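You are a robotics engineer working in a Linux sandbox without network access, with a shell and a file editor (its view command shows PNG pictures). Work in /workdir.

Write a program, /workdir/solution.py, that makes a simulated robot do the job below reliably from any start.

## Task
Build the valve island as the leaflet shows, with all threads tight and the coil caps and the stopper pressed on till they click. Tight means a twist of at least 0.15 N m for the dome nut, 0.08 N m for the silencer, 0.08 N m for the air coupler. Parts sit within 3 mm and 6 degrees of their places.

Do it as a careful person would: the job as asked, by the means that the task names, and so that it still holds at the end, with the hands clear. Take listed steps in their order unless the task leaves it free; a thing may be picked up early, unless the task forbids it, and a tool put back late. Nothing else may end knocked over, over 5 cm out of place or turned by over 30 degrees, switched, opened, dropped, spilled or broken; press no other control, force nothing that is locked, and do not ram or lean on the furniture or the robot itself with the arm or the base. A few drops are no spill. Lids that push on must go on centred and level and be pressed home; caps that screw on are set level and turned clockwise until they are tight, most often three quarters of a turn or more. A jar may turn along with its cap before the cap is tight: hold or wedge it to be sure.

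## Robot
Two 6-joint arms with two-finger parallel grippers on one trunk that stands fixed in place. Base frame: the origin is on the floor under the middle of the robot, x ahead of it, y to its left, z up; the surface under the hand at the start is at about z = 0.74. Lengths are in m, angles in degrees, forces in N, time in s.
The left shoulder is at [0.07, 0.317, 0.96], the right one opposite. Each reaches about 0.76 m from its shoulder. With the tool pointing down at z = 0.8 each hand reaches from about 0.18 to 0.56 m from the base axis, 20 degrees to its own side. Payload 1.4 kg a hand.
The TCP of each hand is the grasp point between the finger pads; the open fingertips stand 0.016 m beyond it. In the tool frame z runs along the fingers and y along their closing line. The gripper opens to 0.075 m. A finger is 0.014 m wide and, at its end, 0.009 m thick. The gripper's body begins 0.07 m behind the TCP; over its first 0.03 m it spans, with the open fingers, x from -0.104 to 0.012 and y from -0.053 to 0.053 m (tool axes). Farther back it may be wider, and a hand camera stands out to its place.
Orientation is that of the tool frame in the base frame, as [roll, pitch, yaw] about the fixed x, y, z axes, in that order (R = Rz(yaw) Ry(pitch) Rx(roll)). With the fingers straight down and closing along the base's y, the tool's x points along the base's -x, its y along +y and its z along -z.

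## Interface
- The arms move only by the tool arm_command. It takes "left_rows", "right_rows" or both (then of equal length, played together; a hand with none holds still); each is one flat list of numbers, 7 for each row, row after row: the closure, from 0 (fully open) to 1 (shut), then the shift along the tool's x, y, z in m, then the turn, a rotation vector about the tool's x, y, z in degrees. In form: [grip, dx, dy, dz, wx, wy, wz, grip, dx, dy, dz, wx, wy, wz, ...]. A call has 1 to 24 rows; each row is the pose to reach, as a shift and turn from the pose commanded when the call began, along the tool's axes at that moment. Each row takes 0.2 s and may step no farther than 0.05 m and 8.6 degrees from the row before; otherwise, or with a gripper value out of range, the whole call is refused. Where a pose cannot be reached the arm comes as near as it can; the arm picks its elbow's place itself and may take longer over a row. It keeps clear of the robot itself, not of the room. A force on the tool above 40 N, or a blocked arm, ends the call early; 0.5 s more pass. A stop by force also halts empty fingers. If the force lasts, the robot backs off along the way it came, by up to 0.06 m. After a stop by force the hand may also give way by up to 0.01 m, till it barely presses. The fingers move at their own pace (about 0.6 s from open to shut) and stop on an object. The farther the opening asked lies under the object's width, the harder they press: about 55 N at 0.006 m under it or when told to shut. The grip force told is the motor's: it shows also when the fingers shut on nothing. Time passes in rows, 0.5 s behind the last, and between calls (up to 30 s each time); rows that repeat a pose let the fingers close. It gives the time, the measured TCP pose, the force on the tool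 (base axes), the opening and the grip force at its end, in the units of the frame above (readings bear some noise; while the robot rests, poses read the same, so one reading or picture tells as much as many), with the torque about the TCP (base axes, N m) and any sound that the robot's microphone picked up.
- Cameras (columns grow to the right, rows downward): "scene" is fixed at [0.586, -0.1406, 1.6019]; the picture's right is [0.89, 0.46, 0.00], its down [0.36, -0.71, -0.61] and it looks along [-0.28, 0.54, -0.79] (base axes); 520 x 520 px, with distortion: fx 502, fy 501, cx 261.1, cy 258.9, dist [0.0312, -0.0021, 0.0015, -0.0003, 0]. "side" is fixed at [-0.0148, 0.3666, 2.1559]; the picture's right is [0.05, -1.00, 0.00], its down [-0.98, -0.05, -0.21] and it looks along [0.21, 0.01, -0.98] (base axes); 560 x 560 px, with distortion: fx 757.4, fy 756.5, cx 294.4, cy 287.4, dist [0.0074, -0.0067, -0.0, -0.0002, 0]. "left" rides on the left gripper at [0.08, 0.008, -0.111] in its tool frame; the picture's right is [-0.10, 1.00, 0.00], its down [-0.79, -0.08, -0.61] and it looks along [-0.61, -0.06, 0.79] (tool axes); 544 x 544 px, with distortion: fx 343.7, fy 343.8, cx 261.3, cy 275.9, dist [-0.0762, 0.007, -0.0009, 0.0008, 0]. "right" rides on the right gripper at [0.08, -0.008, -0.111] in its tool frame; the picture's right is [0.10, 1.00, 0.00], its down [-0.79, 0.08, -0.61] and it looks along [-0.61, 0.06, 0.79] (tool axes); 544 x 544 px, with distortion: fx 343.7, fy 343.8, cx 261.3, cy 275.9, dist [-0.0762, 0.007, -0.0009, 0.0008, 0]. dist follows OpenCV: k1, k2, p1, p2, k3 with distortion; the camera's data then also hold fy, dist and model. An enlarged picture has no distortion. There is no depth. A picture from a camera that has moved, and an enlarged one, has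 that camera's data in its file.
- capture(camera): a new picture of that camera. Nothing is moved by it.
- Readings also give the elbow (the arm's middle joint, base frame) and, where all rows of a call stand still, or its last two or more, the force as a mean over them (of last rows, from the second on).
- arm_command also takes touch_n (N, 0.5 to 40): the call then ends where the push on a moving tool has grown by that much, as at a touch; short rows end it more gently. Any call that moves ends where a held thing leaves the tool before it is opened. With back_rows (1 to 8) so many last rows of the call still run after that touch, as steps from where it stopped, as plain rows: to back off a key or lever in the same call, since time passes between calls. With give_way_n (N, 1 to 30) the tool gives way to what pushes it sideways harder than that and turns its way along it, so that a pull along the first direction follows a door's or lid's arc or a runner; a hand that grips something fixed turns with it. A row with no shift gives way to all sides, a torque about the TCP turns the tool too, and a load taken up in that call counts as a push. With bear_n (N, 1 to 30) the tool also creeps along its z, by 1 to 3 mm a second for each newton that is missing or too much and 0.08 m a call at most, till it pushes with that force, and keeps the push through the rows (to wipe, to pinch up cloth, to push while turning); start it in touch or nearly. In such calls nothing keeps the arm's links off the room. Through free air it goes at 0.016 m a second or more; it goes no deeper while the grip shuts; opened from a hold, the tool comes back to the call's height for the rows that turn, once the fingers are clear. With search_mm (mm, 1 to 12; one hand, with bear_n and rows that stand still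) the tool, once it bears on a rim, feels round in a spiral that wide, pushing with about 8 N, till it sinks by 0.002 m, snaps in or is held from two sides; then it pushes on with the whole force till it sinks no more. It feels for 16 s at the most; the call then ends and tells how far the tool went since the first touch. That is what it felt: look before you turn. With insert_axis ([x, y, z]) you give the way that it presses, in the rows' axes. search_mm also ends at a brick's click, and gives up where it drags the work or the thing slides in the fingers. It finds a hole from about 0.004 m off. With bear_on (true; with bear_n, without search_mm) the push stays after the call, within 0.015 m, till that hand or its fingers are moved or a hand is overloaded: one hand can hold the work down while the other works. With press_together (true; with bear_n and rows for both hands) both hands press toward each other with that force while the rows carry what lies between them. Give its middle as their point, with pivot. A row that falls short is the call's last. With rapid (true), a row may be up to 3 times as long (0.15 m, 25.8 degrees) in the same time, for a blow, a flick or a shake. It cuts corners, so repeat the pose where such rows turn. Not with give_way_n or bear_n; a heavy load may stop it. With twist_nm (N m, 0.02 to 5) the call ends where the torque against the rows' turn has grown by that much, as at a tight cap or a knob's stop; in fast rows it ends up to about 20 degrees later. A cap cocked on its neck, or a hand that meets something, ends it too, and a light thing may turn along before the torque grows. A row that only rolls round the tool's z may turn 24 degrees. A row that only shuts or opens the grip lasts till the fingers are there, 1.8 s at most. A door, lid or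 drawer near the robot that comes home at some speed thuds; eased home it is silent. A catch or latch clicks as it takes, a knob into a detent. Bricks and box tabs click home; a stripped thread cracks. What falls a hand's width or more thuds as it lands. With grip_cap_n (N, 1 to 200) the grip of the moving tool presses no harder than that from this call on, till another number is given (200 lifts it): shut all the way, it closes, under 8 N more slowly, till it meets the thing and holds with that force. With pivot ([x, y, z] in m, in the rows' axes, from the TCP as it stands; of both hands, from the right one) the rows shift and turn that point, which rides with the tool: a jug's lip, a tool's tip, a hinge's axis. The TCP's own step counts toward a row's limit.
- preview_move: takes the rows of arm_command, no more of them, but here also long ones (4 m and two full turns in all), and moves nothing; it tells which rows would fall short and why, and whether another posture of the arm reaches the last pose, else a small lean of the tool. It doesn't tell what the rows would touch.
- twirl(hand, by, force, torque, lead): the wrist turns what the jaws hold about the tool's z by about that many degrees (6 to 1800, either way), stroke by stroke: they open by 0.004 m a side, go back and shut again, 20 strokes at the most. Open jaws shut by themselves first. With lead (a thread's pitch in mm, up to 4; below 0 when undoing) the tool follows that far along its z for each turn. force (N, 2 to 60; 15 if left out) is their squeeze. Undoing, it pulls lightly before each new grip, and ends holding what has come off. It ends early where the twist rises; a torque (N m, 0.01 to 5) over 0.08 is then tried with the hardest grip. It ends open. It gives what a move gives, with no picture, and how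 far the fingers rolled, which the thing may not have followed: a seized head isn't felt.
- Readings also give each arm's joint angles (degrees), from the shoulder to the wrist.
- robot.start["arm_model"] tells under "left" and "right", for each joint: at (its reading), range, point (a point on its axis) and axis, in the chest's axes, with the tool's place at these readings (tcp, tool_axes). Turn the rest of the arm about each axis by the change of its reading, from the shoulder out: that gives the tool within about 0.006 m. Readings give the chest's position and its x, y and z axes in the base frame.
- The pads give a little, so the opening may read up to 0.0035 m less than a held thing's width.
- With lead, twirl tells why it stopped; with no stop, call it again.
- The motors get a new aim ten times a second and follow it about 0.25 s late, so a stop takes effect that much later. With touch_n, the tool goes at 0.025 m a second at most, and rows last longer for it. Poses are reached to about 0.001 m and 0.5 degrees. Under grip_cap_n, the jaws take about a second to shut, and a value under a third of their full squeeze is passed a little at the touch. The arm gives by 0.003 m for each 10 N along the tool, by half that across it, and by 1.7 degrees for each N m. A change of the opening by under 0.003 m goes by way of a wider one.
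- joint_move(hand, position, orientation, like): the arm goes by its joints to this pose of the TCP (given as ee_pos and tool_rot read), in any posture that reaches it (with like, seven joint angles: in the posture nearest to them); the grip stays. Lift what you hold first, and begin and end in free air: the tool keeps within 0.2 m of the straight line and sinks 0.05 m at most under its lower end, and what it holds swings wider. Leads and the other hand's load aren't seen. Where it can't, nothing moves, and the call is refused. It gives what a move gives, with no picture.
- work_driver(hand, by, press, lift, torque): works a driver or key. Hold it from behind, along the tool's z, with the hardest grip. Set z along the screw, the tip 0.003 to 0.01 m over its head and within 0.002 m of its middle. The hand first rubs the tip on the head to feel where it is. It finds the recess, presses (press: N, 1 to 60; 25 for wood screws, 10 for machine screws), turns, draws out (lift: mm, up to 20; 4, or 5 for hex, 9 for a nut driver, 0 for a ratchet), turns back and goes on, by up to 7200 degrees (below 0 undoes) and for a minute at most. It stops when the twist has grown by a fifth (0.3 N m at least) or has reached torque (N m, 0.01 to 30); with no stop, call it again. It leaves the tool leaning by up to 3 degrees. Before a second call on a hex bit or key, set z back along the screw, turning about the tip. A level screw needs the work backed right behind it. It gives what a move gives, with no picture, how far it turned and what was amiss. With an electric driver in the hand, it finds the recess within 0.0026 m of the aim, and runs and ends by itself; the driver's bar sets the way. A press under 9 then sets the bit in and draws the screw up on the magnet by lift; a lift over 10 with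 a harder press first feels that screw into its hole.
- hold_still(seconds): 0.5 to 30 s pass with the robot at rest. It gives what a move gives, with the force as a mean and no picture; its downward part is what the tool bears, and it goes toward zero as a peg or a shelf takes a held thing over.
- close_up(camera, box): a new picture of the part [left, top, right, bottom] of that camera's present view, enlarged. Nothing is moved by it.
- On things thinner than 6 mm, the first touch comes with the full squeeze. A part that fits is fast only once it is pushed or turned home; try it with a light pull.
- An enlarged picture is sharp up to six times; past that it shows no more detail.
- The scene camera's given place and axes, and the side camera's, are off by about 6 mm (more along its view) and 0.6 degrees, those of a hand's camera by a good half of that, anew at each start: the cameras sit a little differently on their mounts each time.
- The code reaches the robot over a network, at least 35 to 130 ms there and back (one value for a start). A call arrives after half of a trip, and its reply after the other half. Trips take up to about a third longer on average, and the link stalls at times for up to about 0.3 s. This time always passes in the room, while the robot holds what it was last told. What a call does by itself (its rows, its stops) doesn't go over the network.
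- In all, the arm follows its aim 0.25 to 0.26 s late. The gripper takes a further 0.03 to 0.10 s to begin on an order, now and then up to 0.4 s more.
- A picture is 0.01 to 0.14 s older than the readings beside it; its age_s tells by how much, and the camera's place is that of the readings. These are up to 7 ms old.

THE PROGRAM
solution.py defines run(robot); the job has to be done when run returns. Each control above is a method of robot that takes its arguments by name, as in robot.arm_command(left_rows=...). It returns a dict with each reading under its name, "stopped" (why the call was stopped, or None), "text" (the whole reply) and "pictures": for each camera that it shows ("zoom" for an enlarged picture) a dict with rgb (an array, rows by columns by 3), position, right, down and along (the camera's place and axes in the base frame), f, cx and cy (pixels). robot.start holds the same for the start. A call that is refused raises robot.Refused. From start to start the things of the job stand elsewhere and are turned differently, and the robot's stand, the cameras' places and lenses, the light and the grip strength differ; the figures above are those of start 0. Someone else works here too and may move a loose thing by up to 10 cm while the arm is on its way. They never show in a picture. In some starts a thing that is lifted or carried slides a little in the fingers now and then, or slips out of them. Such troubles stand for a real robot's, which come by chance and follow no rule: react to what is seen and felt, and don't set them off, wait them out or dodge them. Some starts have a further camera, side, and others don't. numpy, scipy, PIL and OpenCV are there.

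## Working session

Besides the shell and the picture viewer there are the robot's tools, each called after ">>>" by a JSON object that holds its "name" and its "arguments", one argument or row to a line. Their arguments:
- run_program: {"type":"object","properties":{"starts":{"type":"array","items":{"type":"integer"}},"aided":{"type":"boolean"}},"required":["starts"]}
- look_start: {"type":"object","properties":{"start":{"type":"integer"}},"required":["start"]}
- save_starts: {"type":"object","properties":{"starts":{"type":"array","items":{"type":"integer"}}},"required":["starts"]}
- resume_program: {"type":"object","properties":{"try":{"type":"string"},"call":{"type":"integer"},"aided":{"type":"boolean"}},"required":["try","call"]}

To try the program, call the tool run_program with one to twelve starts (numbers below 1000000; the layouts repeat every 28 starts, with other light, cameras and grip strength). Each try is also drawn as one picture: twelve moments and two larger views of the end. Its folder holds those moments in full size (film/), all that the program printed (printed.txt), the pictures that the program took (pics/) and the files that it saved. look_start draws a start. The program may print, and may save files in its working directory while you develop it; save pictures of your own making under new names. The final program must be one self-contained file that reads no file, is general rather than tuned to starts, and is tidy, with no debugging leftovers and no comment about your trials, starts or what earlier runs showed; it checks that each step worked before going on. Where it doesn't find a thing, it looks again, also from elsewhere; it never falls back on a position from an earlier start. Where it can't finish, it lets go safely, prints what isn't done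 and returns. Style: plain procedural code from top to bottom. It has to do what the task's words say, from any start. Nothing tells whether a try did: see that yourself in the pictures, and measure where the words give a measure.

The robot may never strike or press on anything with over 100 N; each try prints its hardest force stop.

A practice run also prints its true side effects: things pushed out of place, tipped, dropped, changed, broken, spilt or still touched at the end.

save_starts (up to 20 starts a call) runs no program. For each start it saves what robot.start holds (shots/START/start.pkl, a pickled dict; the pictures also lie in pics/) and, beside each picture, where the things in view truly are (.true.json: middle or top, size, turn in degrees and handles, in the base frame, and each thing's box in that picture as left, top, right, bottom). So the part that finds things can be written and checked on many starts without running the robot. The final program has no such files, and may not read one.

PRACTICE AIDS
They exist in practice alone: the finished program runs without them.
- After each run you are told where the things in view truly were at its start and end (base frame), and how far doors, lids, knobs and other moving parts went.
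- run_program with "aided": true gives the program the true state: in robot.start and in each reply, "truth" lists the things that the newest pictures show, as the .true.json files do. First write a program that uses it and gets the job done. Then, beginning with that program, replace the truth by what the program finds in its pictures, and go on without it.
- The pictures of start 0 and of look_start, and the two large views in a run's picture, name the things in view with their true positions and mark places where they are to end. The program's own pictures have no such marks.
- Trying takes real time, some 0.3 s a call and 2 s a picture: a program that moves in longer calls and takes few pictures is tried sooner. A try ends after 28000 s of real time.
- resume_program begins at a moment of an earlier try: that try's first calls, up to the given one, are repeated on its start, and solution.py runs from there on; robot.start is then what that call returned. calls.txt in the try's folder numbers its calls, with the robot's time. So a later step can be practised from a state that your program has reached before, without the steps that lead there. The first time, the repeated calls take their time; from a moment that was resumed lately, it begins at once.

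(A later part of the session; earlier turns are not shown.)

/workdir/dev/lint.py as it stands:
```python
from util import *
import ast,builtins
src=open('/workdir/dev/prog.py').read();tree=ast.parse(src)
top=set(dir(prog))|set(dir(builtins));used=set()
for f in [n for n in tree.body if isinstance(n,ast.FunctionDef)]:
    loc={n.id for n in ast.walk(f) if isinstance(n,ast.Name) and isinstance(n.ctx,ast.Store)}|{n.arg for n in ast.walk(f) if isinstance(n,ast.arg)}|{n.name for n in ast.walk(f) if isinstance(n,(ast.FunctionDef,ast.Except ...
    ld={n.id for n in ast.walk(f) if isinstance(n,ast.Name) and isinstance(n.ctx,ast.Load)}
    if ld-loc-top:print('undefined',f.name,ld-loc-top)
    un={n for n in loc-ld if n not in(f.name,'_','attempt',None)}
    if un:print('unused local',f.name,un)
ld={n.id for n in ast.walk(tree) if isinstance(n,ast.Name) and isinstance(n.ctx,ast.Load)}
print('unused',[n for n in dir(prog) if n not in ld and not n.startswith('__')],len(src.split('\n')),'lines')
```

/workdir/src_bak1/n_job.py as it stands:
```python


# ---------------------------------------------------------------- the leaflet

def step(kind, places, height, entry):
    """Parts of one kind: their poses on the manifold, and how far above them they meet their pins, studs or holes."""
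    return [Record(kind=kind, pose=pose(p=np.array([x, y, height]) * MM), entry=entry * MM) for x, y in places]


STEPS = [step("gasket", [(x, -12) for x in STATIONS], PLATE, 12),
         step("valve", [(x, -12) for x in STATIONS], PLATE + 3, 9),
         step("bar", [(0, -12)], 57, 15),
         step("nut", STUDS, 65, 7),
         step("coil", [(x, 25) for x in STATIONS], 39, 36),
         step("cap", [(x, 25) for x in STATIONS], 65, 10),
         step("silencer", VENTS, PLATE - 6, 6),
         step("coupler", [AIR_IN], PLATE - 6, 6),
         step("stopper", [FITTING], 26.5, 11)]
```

```bash
cd /workdir; ls; ls runs | tail -20; wc -l src/*.py; cat solution.py; cat dev/full.py; cat dev/pushtest.py
```

```text
dev
pics
runs
shots
solution.py
src
src_bak1
src_bak2
src_bak3
src_bak4
src_bak5
start0
029_start31
029_start35
029_start39
029_start43
029_start44
029_start52
030_start29
030_start32
030_start33
030_start34
030_start37
030_start41
030_start47
030_start50
030_start59
030_start67
031_start0
031_start14
031_start2
031_start26
   170 src/a_geometry.py
   156 src/b_shapes.py
    42 src/c_colours.py
   354 src/d_vision.py
   154 src/e_calibration.py
   164 src/f_motion.py
   264 src/g_finding.py
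   213 src/h_looking.py
   349 src/i_routes.py
   322 src/j_grasps.py
   236 src/k_handling.py
   183 src/k_pushing.py
   250 src/l_mounting.py
   206 src/n_job.py
  3063 total
import sys;sys.path.insert(0,'/workdir/dev')
from pushtest import run
from rig import *
run=guarded(prog.run)
from rig import *
def main(robot):
    cell=prog.new_cell(robot)
    try:
        prog.get_bearings(cell);prog.take_inventory(cell);prog.gather(cell)
    except (RuntimeError,robot.Refused) as e:print('gave up',e)
    prog.withdraw(cell)
run=guarded(main)
```

```bash
cd /workdir; cat src/n_job.py; cat dev/rig.py
```

```text
# ---------------------------------------------------------------- the leaflet

def step(kind, places, height, entry, rest=0, lead=0.0):
    """Parts of one kind: their poses on the manifold, and how far above them they meet their pins or holes, and their threads.

    Half hidden by the fingers, a part looks farther from the camera than it is, by lead.
    """
    return [Record(kind=kind, pose=pose(p=np.array([x, y, height]) * MM), entry=entry * MM, rest=rest * MM, lead=lead * MM) for x, y in places]


STEPS = [step("gasket", [(x, -12) for x in STATIONS], PLATE, 12),
         step("valve", [(x, -12) for x in STATIONS], PLATE + 3, 9.5, lead=0.4),
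         step("bar", [(0, -12)], 57, 15),
         step("nut", STUDS, 65, 7.1, 5.9, lead=0.4),
         step("coil", [(x, 25) for x in STATIONS], 39, 35, lead=1.7),
         step("cap", [(x, 25) for x in STATIONS], 65, 10, lead=1.1),
         step("silencer", VENTS, PLATE - 6, 7, 3, lead=1.0),
         step("coupler", [AIR_IN], PLATE - 6, 7.6, 3, lead=0.5),
         step("stopper", [FITTING], 26.5, 13, lead=1.3)]
SEATS = list(itertools.chain(*STEPS))
PATIENCE = 800


def occupant(cell, seat):
    """The part that is on a seat, if any."""
    return next((t for t in cell.things if t.kind == seat.kind and t.seat is not None and norm((t.seat - seat.pose)[:2, 3]) < 5 * MM), None)


def is_done(cell, seat):
    return occupant(cell, seat) is not None and occupant(cell, seat).fast


def loose_parts(cell, kind):
    return [t for t in cell.things if t.kind == kind and t.seat is None]


def surroundings(cell, thing):
    """The obstacles as they will stand when a part's turn comes."""
    earlier = list(itertools.takewhile(lambda seat: seat.kind != thing.kind, SEATS))
    gone = [t for t in cell.things if any(t.kind == seat.kind for seat in earlier)]
    built = [columns_of(Record(kind=seat.kind, pose=manifold_pose(cell) @ seat.pose)) for seat in earlier]
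    return np.vstack([obstacles(cell, [thing] + gone)] + built)


def adopt(cell, seat):
    """A part that is taken for loose but stands square on a seat becomes that seat's, yet to be checked."""
    driven = seat.kind in THREADED + PRESSED
    for thing in loose_parts(cell, seat.kind):
        own = inverse(manifold_pose(cell)) @ thing.pose
        offset, yaw = (own - seat.pose)[:3, 3], np.arctan2(own[1, 0], own[0, 0])
        if norm(offset[:2]) < 3 * MM and own[2, 2] > 0.99 and offset[2] < (seat.entry + MM if driven else 2 * MM):
            if driven or np.cos(yaw * MODELS[seat.kind].symmetry) > 0.98:
                thing.seat = pose(turn(2, yaw if driven else np.round(yaw / np.pi) * np.pi), seat.pose[:3, 3] + UP * np.clip(offset[2], 0, seat.rest))
                return thing
    return None


def free_hands(cell):
    """Lets go of a part on its seat, draws the hands up, and sets a loose part down."""
    if cell.holder is not None and cell.arms[cell.holder].width < 3 * MM:
        cell.arms[cell.holder].load, cell.holder = np.zeros((0, 3)), None
    if cell.holder is not None and cell.handled.seat is not None:
        let_go(cell, cell.holder, cell.handled)
    for hand, arm in cell.arms.items():
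        if arm.opening == 0 and hand != cell.holder:
            work_fingers(cell, hand, min(arm.width + 10 * MM, FULL_OPENING))
        if tool_pose(cell, hand)[2, 3] < TABLE + 0.1:
            glide(cell, hand, [backed_off(tool_pose(cell, hand), HOVER)], last=0.015)
    if cell.P[MANIFOLD, MANIFOLD][0, 0] > (10 * MM) ** 2:
        regain_manifold(cell)
    if cell.holder is not None:
        put_aside(cell, cell.handled)


def recover(cell):
    """After a mishap: frees the hands, forgets where the parts near it were, and looks anew."""
    free_hands(cell)
    if cell.handled is not None:
        place = middle_of(cell.handled)
        cell.things = [t for t in cell.things if t.seat is not None or t.kind not in WANTED or norm(middle_of(t) - place) > 0.08]
    loosen_manifold(cell, 2 * MM)
    survey(cell)


def recheck(cell):
    """Looks again at the gaskets and coils that nothing holds down yet, for a mishap may have pulled one off."""
    for seat in SEATS:
        stack = [t for t in cell.things if t.seat is not None and norm((t.seat - seat.pose)[:2, 3]) < MM]
        if seat.kind in ("gasket", "coil") and is_done(cell, seat) and len(stack) == 1:
            check_seat(cell, None, stack[0], seat)


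def gather(cell):
    """Pushes up the loose parts that no grasp will suit when their turn comes."""
    left_alone, upset = loose_parts(cell, "bar"), False
    cell.tried = []
    for attempt in range(10):
        try:
            if upset:
                recover(cell)
            upset = False
            parts = [t for kind in WANTED for t in loose_parts(cell, kind) if all(t is not other for other in left_alone)]
            thing = next((t for t in parts if stranded(cell, t)), None)
            if thing is None:
                return
            if not push_part(cell, thing):
                left_alone.append(thing)
        except (RuntimeError, cell.robot.Refused) as mishap:
            print(f"pushing: {mishap}")
            upset = True
    free_hands(cell)


def fetch(cell, seat):
    """Takes a loose part a step toward a seat; gives it once it has entered there, still held."""
    if not loose_parts(cell, seat.kind):
        search(cell, survey(cell), lambda: loose_parts(cell, seat.kind), 20)
    if not loose_parts(cell, seat.kind):
        raise RuntimeError(f"no {seat.kind} is to be found")
    plan = plan_move(cell, loose_parts(cell, seat.kind), seat)
    if plan is None or plan.cost > 2 * STRANDED:
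        thing = loose_parts(cell, seat.kind)[0] if plan is None else plan.thing
        if stranded(cell, thing) and push_part(cell, thing):
            return None
    if plan is None:
        raise RuntimeError(f"no grasp is open on a {seat.kind}")
    if not take(cell, plan):
        return None
    if plan.seat is None:
        return put_aside(cell, plan.thing, functools.partial(onward_costs, cell, seat))
    enter(cell, plan, seat)
    return plan.thing


def work_on(cell, seat):
    """Does the next thing that a seat needs: finds a part, moves it nearer, or fits and fastens it."""
    cell.sounds = ""
    thing = occupant(cell, seat) or adopt(cell, seat) or fetch(cell, seat)
    if thing is None:
        return
    cell.handled, hand = thing, cell.holder
    if thing.kind in THREADED:
        if hand is not None:
            start_thread(cell, hand, thing)
        hand = screw_in(cell, hand, thing, seat)
    elif hand is not None:
        press_home(cell, hand, over_seat(cell, thing.seat, 0), (8, 12) if thing.kind in PRESSED else (3,))
        let_go(cell, hand, thing)
    elif thing.kind in PRESSED:
        hand = push_top(cell, thing)
        thing.presses += 1
    thing.fast = thing.kind not in PRESSED or clicked(cell) or thing.presses > 1
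    check_seat(cell, hand, thing, seat)


def finish_seat(cell, seat):
    """Works on a seat, and on any earlier one that has come undone, till it is done or too many tries have failed."""
    upset, mishaps, began = False, 0, cell.clock
    cell.tried = []
    for attempt in range(24):
        try:
            if upset:
                recover(cell)
                if mishaps % 4 == 2:
                    recheck(cell)
            upset = False
            work_on(cell, next(seat for seat in SEATS if not is_done(cell, seat)))
        except (RuntimeError, cell.robot.Refused) as mishap:
            print(f"{seat.kind}: {mishap}")
            upset, mishaps = True, mishaps + 1
        if is_done(cell, seat):
            return
        if mishaps > 12 or cell.clock - began > PATIENCE:
            break
    raise RuntimeError(f"the {seat.kind} could not be fitted")


def withdraw(cell):
    """Frees the hands and folds the arms away, as far as that goes."""
    for attempt in range(3):
        try:
            free_hands(cell)
            for hand in SIDE:
                park(cell, hand)
            return
        except (RuntimeError, cell.robot.Refused) as mishap:
            print(f"withdrawing: {mishap}")
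            cell.P[MANIFOLD, MANIFOLD] = np.diag([5 * MM, 5 * MM, 2 * DEG]) ** 2


def run(robot):
    cell = new_cell(robot)
    try:
        get_bearings(cell)
        take_inventory(cell)
        for seat in SEATS:
            if seat.kind == "bar":
                gather(cell)
            finish_seat(cell, seat)
    except (RuntimeError, robot.Refused) as mishap:
        print(f"Giving up: {mishap}")
    withdraw(cell)
    missing = [seat.kind for seat in SEATS if not is_done(cell, seat)]
    print("Not done: " + ", ".join(missing) if missing else "The valve island is built.")
# development wrapper: logs calls, keeps pictures with their cameras, saves checkpoints
import os;os.environ['OMP_NUM_THREADS']=os.environ['OPENBLAS_NUM_THREADS']='1'
import sys,time,pickle,json,traceback,copy
sys.path.insert(0,'/workdir/dev')
import numpy as np,cv2,types
cv2.setNumThreads(1)
import build
prog=types.ModuleType('prog');sys.modules['prog']=prog;SRC=build.source();open('prog_used.py','w').write(SRC);exec(compile(SRC,os.path.abspath('prog_used.py'),'exec'),prog.__dict__)
from prog import *
np.set_printoptions(precision=2,suppress=True,linewidth=200)
LOG=open('log.txt','w');T0=time.time()
G=types.SimpleNamespace(calls=0,clock=0,truth=None,n=0,last=None)
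def log(*a):
    print('[%d %.0f/%.0f/%.0f]'%(G.calls,G.clock,time.time()-T0,time.process_time()),*a,file=LOG);LOG.flush()
class Proxy:
    def __init__(s,r):s.r=r;s.start=r.start;s.Refused=r.Refused;G.truth=r.start.get('truth');s.f=open('texts.txt','w')
    def __getattr__(s,n):
        f=getattr(s.r,n)
        def call(**k):
            try:r=f(**k)
            finally:G.calls+=1
            G.clock=r.get('clock',G.clock);G.truth=r.get('truth') or G.truth;G.last=r
            print(G.calls,n,{a:(len(b)//7 if 'rows' in a and isinstance(b,list) else b) for a,b in k.items()},'\n',r['text'] if n not in('capture','close_up') else '',file=s.f);s.f.flush()
            if r.get('stopped'):log('  STOP',n,r['stopped'])
            if 'heard:' in r['text']:log('  HEARD',r['text'].partition('heard:')[2].partition('\n')[0])
            return r
        return call
def keep(name,obj):pickle.dump(obj,open(name+'.pkl','wb'))
def snap(cell):
    c=copy.copy(cell);c.robot=None;return c
def pack(v):
    u=copy.copy(v);u.rgb=cv2.imencode('.jpg',v.rgb,[1,97,cv2.IMWRITE_JPEG_SAMPLING_FACTOR,cv2.IMWRITE_JPEG_SAMPLING_FACTOR_444])[1];u.hidden=cv2.imencode('.png',v.hidden)[1];return u
def light(cell):
    c=snap(cell);c.work=None;c.lenses={k:Record(**{**vars(l),'rgb':np.zeros((len(l.rgb),1,3),np.uint8),'hidden':np.zeros((len(l.rgb),1),np.uint8)}) for k,l in c.lenses.items()};return c
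def hook(name):
    def deco(w):
        f=getattr(prog,name);g=lambda *a,**k:w(f,*a,**k);setattr(prog,name,g);globals()[name]=g;return g
    return deco
DRIVES=open('drives.pkl','wb');os.makedirs('m',exist_ok=True)
NAME={id(m):k for k,m in MODELS.items()}
@hook('fit_edges')
def _(f,*a,**k):
    r=f(*a,**k)
    if r is not None and (getattr(G,'fit',None) is None or r.quality>G.fit.quality):G.fit=r
    return r
@hook('learn_fit')
def _(f,*a,**k):
    G.strain=f(*a,**k);return G.strain
@hook('measure')
def _(f,cell,view,shape,place,*a,**k):
    G.n+=1;G.fit=None;G.strain=-1;name='work' if shape is cell.work else NAME.get(id(shape),'fingers');before=inverse(camera_pose(cell,view.hand))@place(cell.x)
    keep('m/%03d'%G.n,dict(cell=light(cell),view=pack(view),name=name,others=a[0] if a else k.get('others',()),call=G.calls))
    r=f(cell,view,shape,place,*a,**k);after=inverse(camera_pose(cell,view.hand))@place(cell.x);d=unshift(inverse(before)@after)
    im=view.rgb[:,:,::-1].copy();im[view.hidden>0]=im[view.hidden>0]*.8+[40,0,0]
    if G.fit is not None:
        for p in project(view,apply(G.fit.pose,G.fit.edges.points)):cv2.circle(im,tuple(int(round(x*16)) for x in p),12,(0,0,255) if r is None else (255,0,255),-1,cv2.LINE_AA,4)
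    cv2.imwrite('m/%03d_%s.jpg'%(G.n,name),im)
    log('  measure',G.n,name,'OK' if r else 'FAIL','q %.2f sup %d strain %.1f'%((G.fit.quality,G.fit.support,G.strain) if G.fit else (0,0,0)),'moved',d[:3]/MM,d[3:]/DEG)
    return r
@hook('drive')
def _(f,cell,hand,rows,*a,**k):
    arm=cell.arms[hand];b=dict(hand=hand,q0=arm.q,aim0=arm.aim,lag0=arm.lag.copy(),lean0=arm.lean,t0=cell.clock,rows=[(r.q,r.push) for r in rows],opt=k,load=len(arm.load))
    r=f(cell,hand,rows,*a,**k);pickle.dump(dict(b,q1=arm.q,aim1=arm.aim,lag1=arm.lag.copy(),t1=cell.clock,extra=cell.extra,F=arm.force),DRIVES);DRIVES.flush();e=(forward(hand,arm.q)-forward(hand,rows[-1].q))[:3,3]
    log('  drive',hand,len(rows),k or '','err',e/MM,'dq',(arm.q-rows[-1].q)/DEG,'F',arm.force,'Mz %.2f'%arm.moment[2],'w %.1f'%(arm.width/MM),'z %.1f'%((tool_pose(cell,hand)[2,3]-TABLE)/MM),'T' if cell.extra>SETTLING_TIME else '');return r
def guarded(f):
    def run(robot):
        try:f(Proxy(robot))
        except Exception:log(traceback.format_exc());print(traceback.format_exc()[-600:])
        import resource;log('end rss',resource.getrusage(0).ru_maxrss//1024)
    return run
def checkpoint(name,cell,**k):
    keep('ck_'+name,dict(cell=snap(cell),calls=G.calls,**k));log('CHECKPOINT',name,G.calls)
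def restore(robot,path):
    d=pickle.load(open('/workdir/runs/'+path+'.pkl','rb'));d['cell'].robot=robot;d['cell'].clock=robot.start['clock']-time.process_time();G.calls=d['calls'];return Record(**d)
def brief(cell,plan):
    e=seat_error(cell,plan.seat);arm=cell.arms[plan.hand]
    return 'off %s %s F %s M %s w %.1f'%(e[:3]/MM,e[3:]/DEG,arm.force,arm.moment,arm.width/MM)
def pl(p):return 'plan %s %s cost %.1f w %.0f tilt %.0f %s'%(p.thing.kind,p.hand,p.cost,p.grasp.site.width/MM,np.arccos(-(p.start@p.grasp.tool)[2,2])/DEG,'relay askew %.0f'%(norm(unshift(inverse(p.grasp.tool)@p.grasp.squared)[3:])/DEG) if p.seat is None else '') if p else 'no plan'

START=int(os.getcwd().split('start')[-1]) if 'start' in os.getcwd() else 0
def where(t):return '%s %s up %s'%(t.kind,np.round(t.pose[:3,3]/MM-[0,0,740]),t.pose[2,:3])
@hook('plan_move')
def _(f,cell,*a,**k):
    p=f(cell,*a,**k);log(pl(p),where(p.thing) if p else '');return p
@hook('work_on')
def _(f,cell,seat):
    log('WORK',seat.kind,seat.pose[:2,3]/MM);G.seat=seat
    try:return f(cell,seat)
    except Exception as e:
        log('MISHAP',repr(e),'in',[x.name for x in traceback.extract_tb(e.__traceback__) if x.name not in('_','<lambda>')][1:]);keep('mishap%d'%G.calls,light(cell));raise
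@hook('enter')
def _(f,cell,plan,*a):
    G.plan=plan;G.looks=0;r=f(cell,plan,*a);log('ENTERED',plan.thing.kind,'tries',G.looks//2,brief(cell,plan));return r
@hook('look_at_seat')
def _(f,cell,*a,**k):
    r=f(cell,*a,**k);G.looks+=1;log('  seat',brief(cell,G.plan));return r
@hook('check_seat')
def _(f,cell,hand,thing,*a):
    seat=pose(thing.seat[:3,:3],a[0].pose[:3,3])
    try:return f(cell,hand,thing,*a)
    finally:e=seat_error(cell,seat);log('CHECK',thing.kind,e[:3]/MM,e[3:]/DEG,'manifold',cell.x[MANIFOLD]/[MM,MM,DEG])
@hook('shut_on')
def _(f,cell,hand,thing,place,*a):
    o=cell.arms[hand].width;d=(inverse(tool_pose(cell,hand))@thing.pose)
    try:return f(cell,hand,thing,place,*a)
    finally:log('  shut',thing.kind,'from %.1f to %.1f (%.1f)'%(o/MM,cell.arms[hand].width/MM,place.width/MM),'site in tool',apply(d,place.point)/MM)
@hook('take_stock')
def _(f,cell,view,*a):
    old=list(cell.things);G.stock=getattr(G,'stock',0)+1;keep('stock%02d'%G.stock,dict(cell=light(cell),view=pack(view)));r=f(cell,view,*a)
    gone=[t for t in old if all(t is not u for u in cell.things)];new=[t for t in cell.things if all(t is not u for u in old)]
    log('STOCK',G.stock,view.hand,'gone',[where(t) for t in gone],'new',[where(t) for t in new] if len(new)<9 else len(new),'missing',{k:n-sum(t.kind==k for t in cell.things) for k,n in WANTED.items() if n!=sum(t.kind==k for t in cell.things)});return r
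@hook('plan_stroke')
def _(f,cell,*a):
    r=f(cell,*a);log(' stroke',r.hand,'angle %.0f tilt %.0f w %.0f'%(r.angle/DEG,np.arccos(-r.grip[2,2])/DEG,r.site.width/MM),'manifold',cell.x[MANIFOLD]/[MM,MM,DEG]);return r
@hook('turn_held')
def _(f,cell,hand,thing,*a,**k):
    T=tool_pose(cell,hand);r=f(cell,hand,thing,*a,**k);d=unshift(tool_pose(cell,hand)@inverse(T))[5];d=d if d<.5 else d-2*np.pi;thing.total=getattr(thing,'total',0)-d
    e=seat_error(cell,thing.seat);log(' turned %.0f total %.0f'%(-d/DEG,thing.total/DEG),'twist %.2f'%a[2],r,'off',e[:3]/MM,e[3:5]/DEG,'F',cell.arms[hand].force,'M',cell.arms[hand].moment,'w %.1f'%(cell.arms[hand].width/MM));return r
@hook('start_thread')
def _(f,cell,hand,thing):
    G.pull=tool_pose(cell,hand)[2,3];return f(cell,hand,thing)
@hook('let_go')
def _(f,cell,hand,thing):
    if getattr(G,'pull',None):log(' PULL rose %.1f'%((tool_pose(cell,hand)[2,3]-G.pull)/MM),'F',cell.arms[hand].force);G.pull=None
    return f(cell,hand,thing)
@hook('plan_release')
def _(f,cell,hand,*a):
    r=f(cell,hand,*a)
    if cell.holder:log('release cost %.1f'%r.cost,*(() if r.cost==np.inf else (np.round(r.pose[:2,3]/MM),'lean %.0f up %.1f'%(np.arccos(min(r.pose[2,2],1))/DEG,r.rest[2,2]))))
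    return r
@hook('recover')
def _(f,cell):
    log('RECOVER')
    try:return f(cell)
    except Exception as e:log('MISHAP',repr(e),'in',[x.name for x in traceback.extract_tb(e.__traceback__) if x.name not in('_','<lambda>')][1:]);raise
@hook('finish_seat')
def _(f,cell,seat):
    keep('ck%02d'%[s is seat for s in itertools.chain(*STEPS)].index(True),dict(cell=light(cell),calls=G.calls));r=f(cell,seat);log('DONE',seat.kind);return r
@hook('take_inventory')
def _(f,cell):
    f(cell);log('OPENED')
def resume(robot,run,n):
    d=pickle.load(open('/workdir/runs/%s/ck%02d.pkl'%(run,n),'rb'));cell=d['cell'];cell.robot=robot;cell.clock=robot.start['clock']-time.process_time();G.calls=d['calls'];remodel(cell);return cell
@hook('push_part')
def _(f,cell,thing,*a):
    log('WORK push',where(thing));keep('push%d'%G.calls,light(cell))
    try:r=f(cell,thing,*a);log('PUSHED',r,[where(t) for t in loose_parts(cell,thing.kind)]);return r
    except Exception as e:
        log('MISHAP',repr(e),'in',[x.name for x in traceback.extract_tb(e.__traceback__) if x.name not in('_','<lambda>')][1:]);keep('mishap%d'%G.calls,light(cell));raise
@hook('plan_push')
def _(f,cell,*a):
    P=f(cell,*a);log('plan push',P.hand,'cost %.1f'%P.cost,np.round(P.way/MM),'fingers' if P.pick is None else 'bar x%.0f pick %.1f'%(P.pick.grasp.site.point[0]/MM,P.pick.cost));return P
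@hook('sweep')
def _(f,cell,P,held):
    log('SWEEP cost %.1f'%P.cost,np.round(P.way/MM),'tilt %.0f'%(np.arccos(-P.start[2,2])/DEG),'slope %.0f'%(-np.arcsin((P.start@held_pose(cell))[2,0])/DEG));return f(cell,P,held)
```

```bash
cd /workdir; printf "import sys;sys.path.insert(0,'/workdir/dev')\nfrom full import run\n" > solution.py; cp -r src src_bak6; cd dev; python lint.py; df -h /workdir | tail -1
```

```text
unused ['run'] 3064 lines
/dev/vda        252G  4.2G   77G   6% /
```

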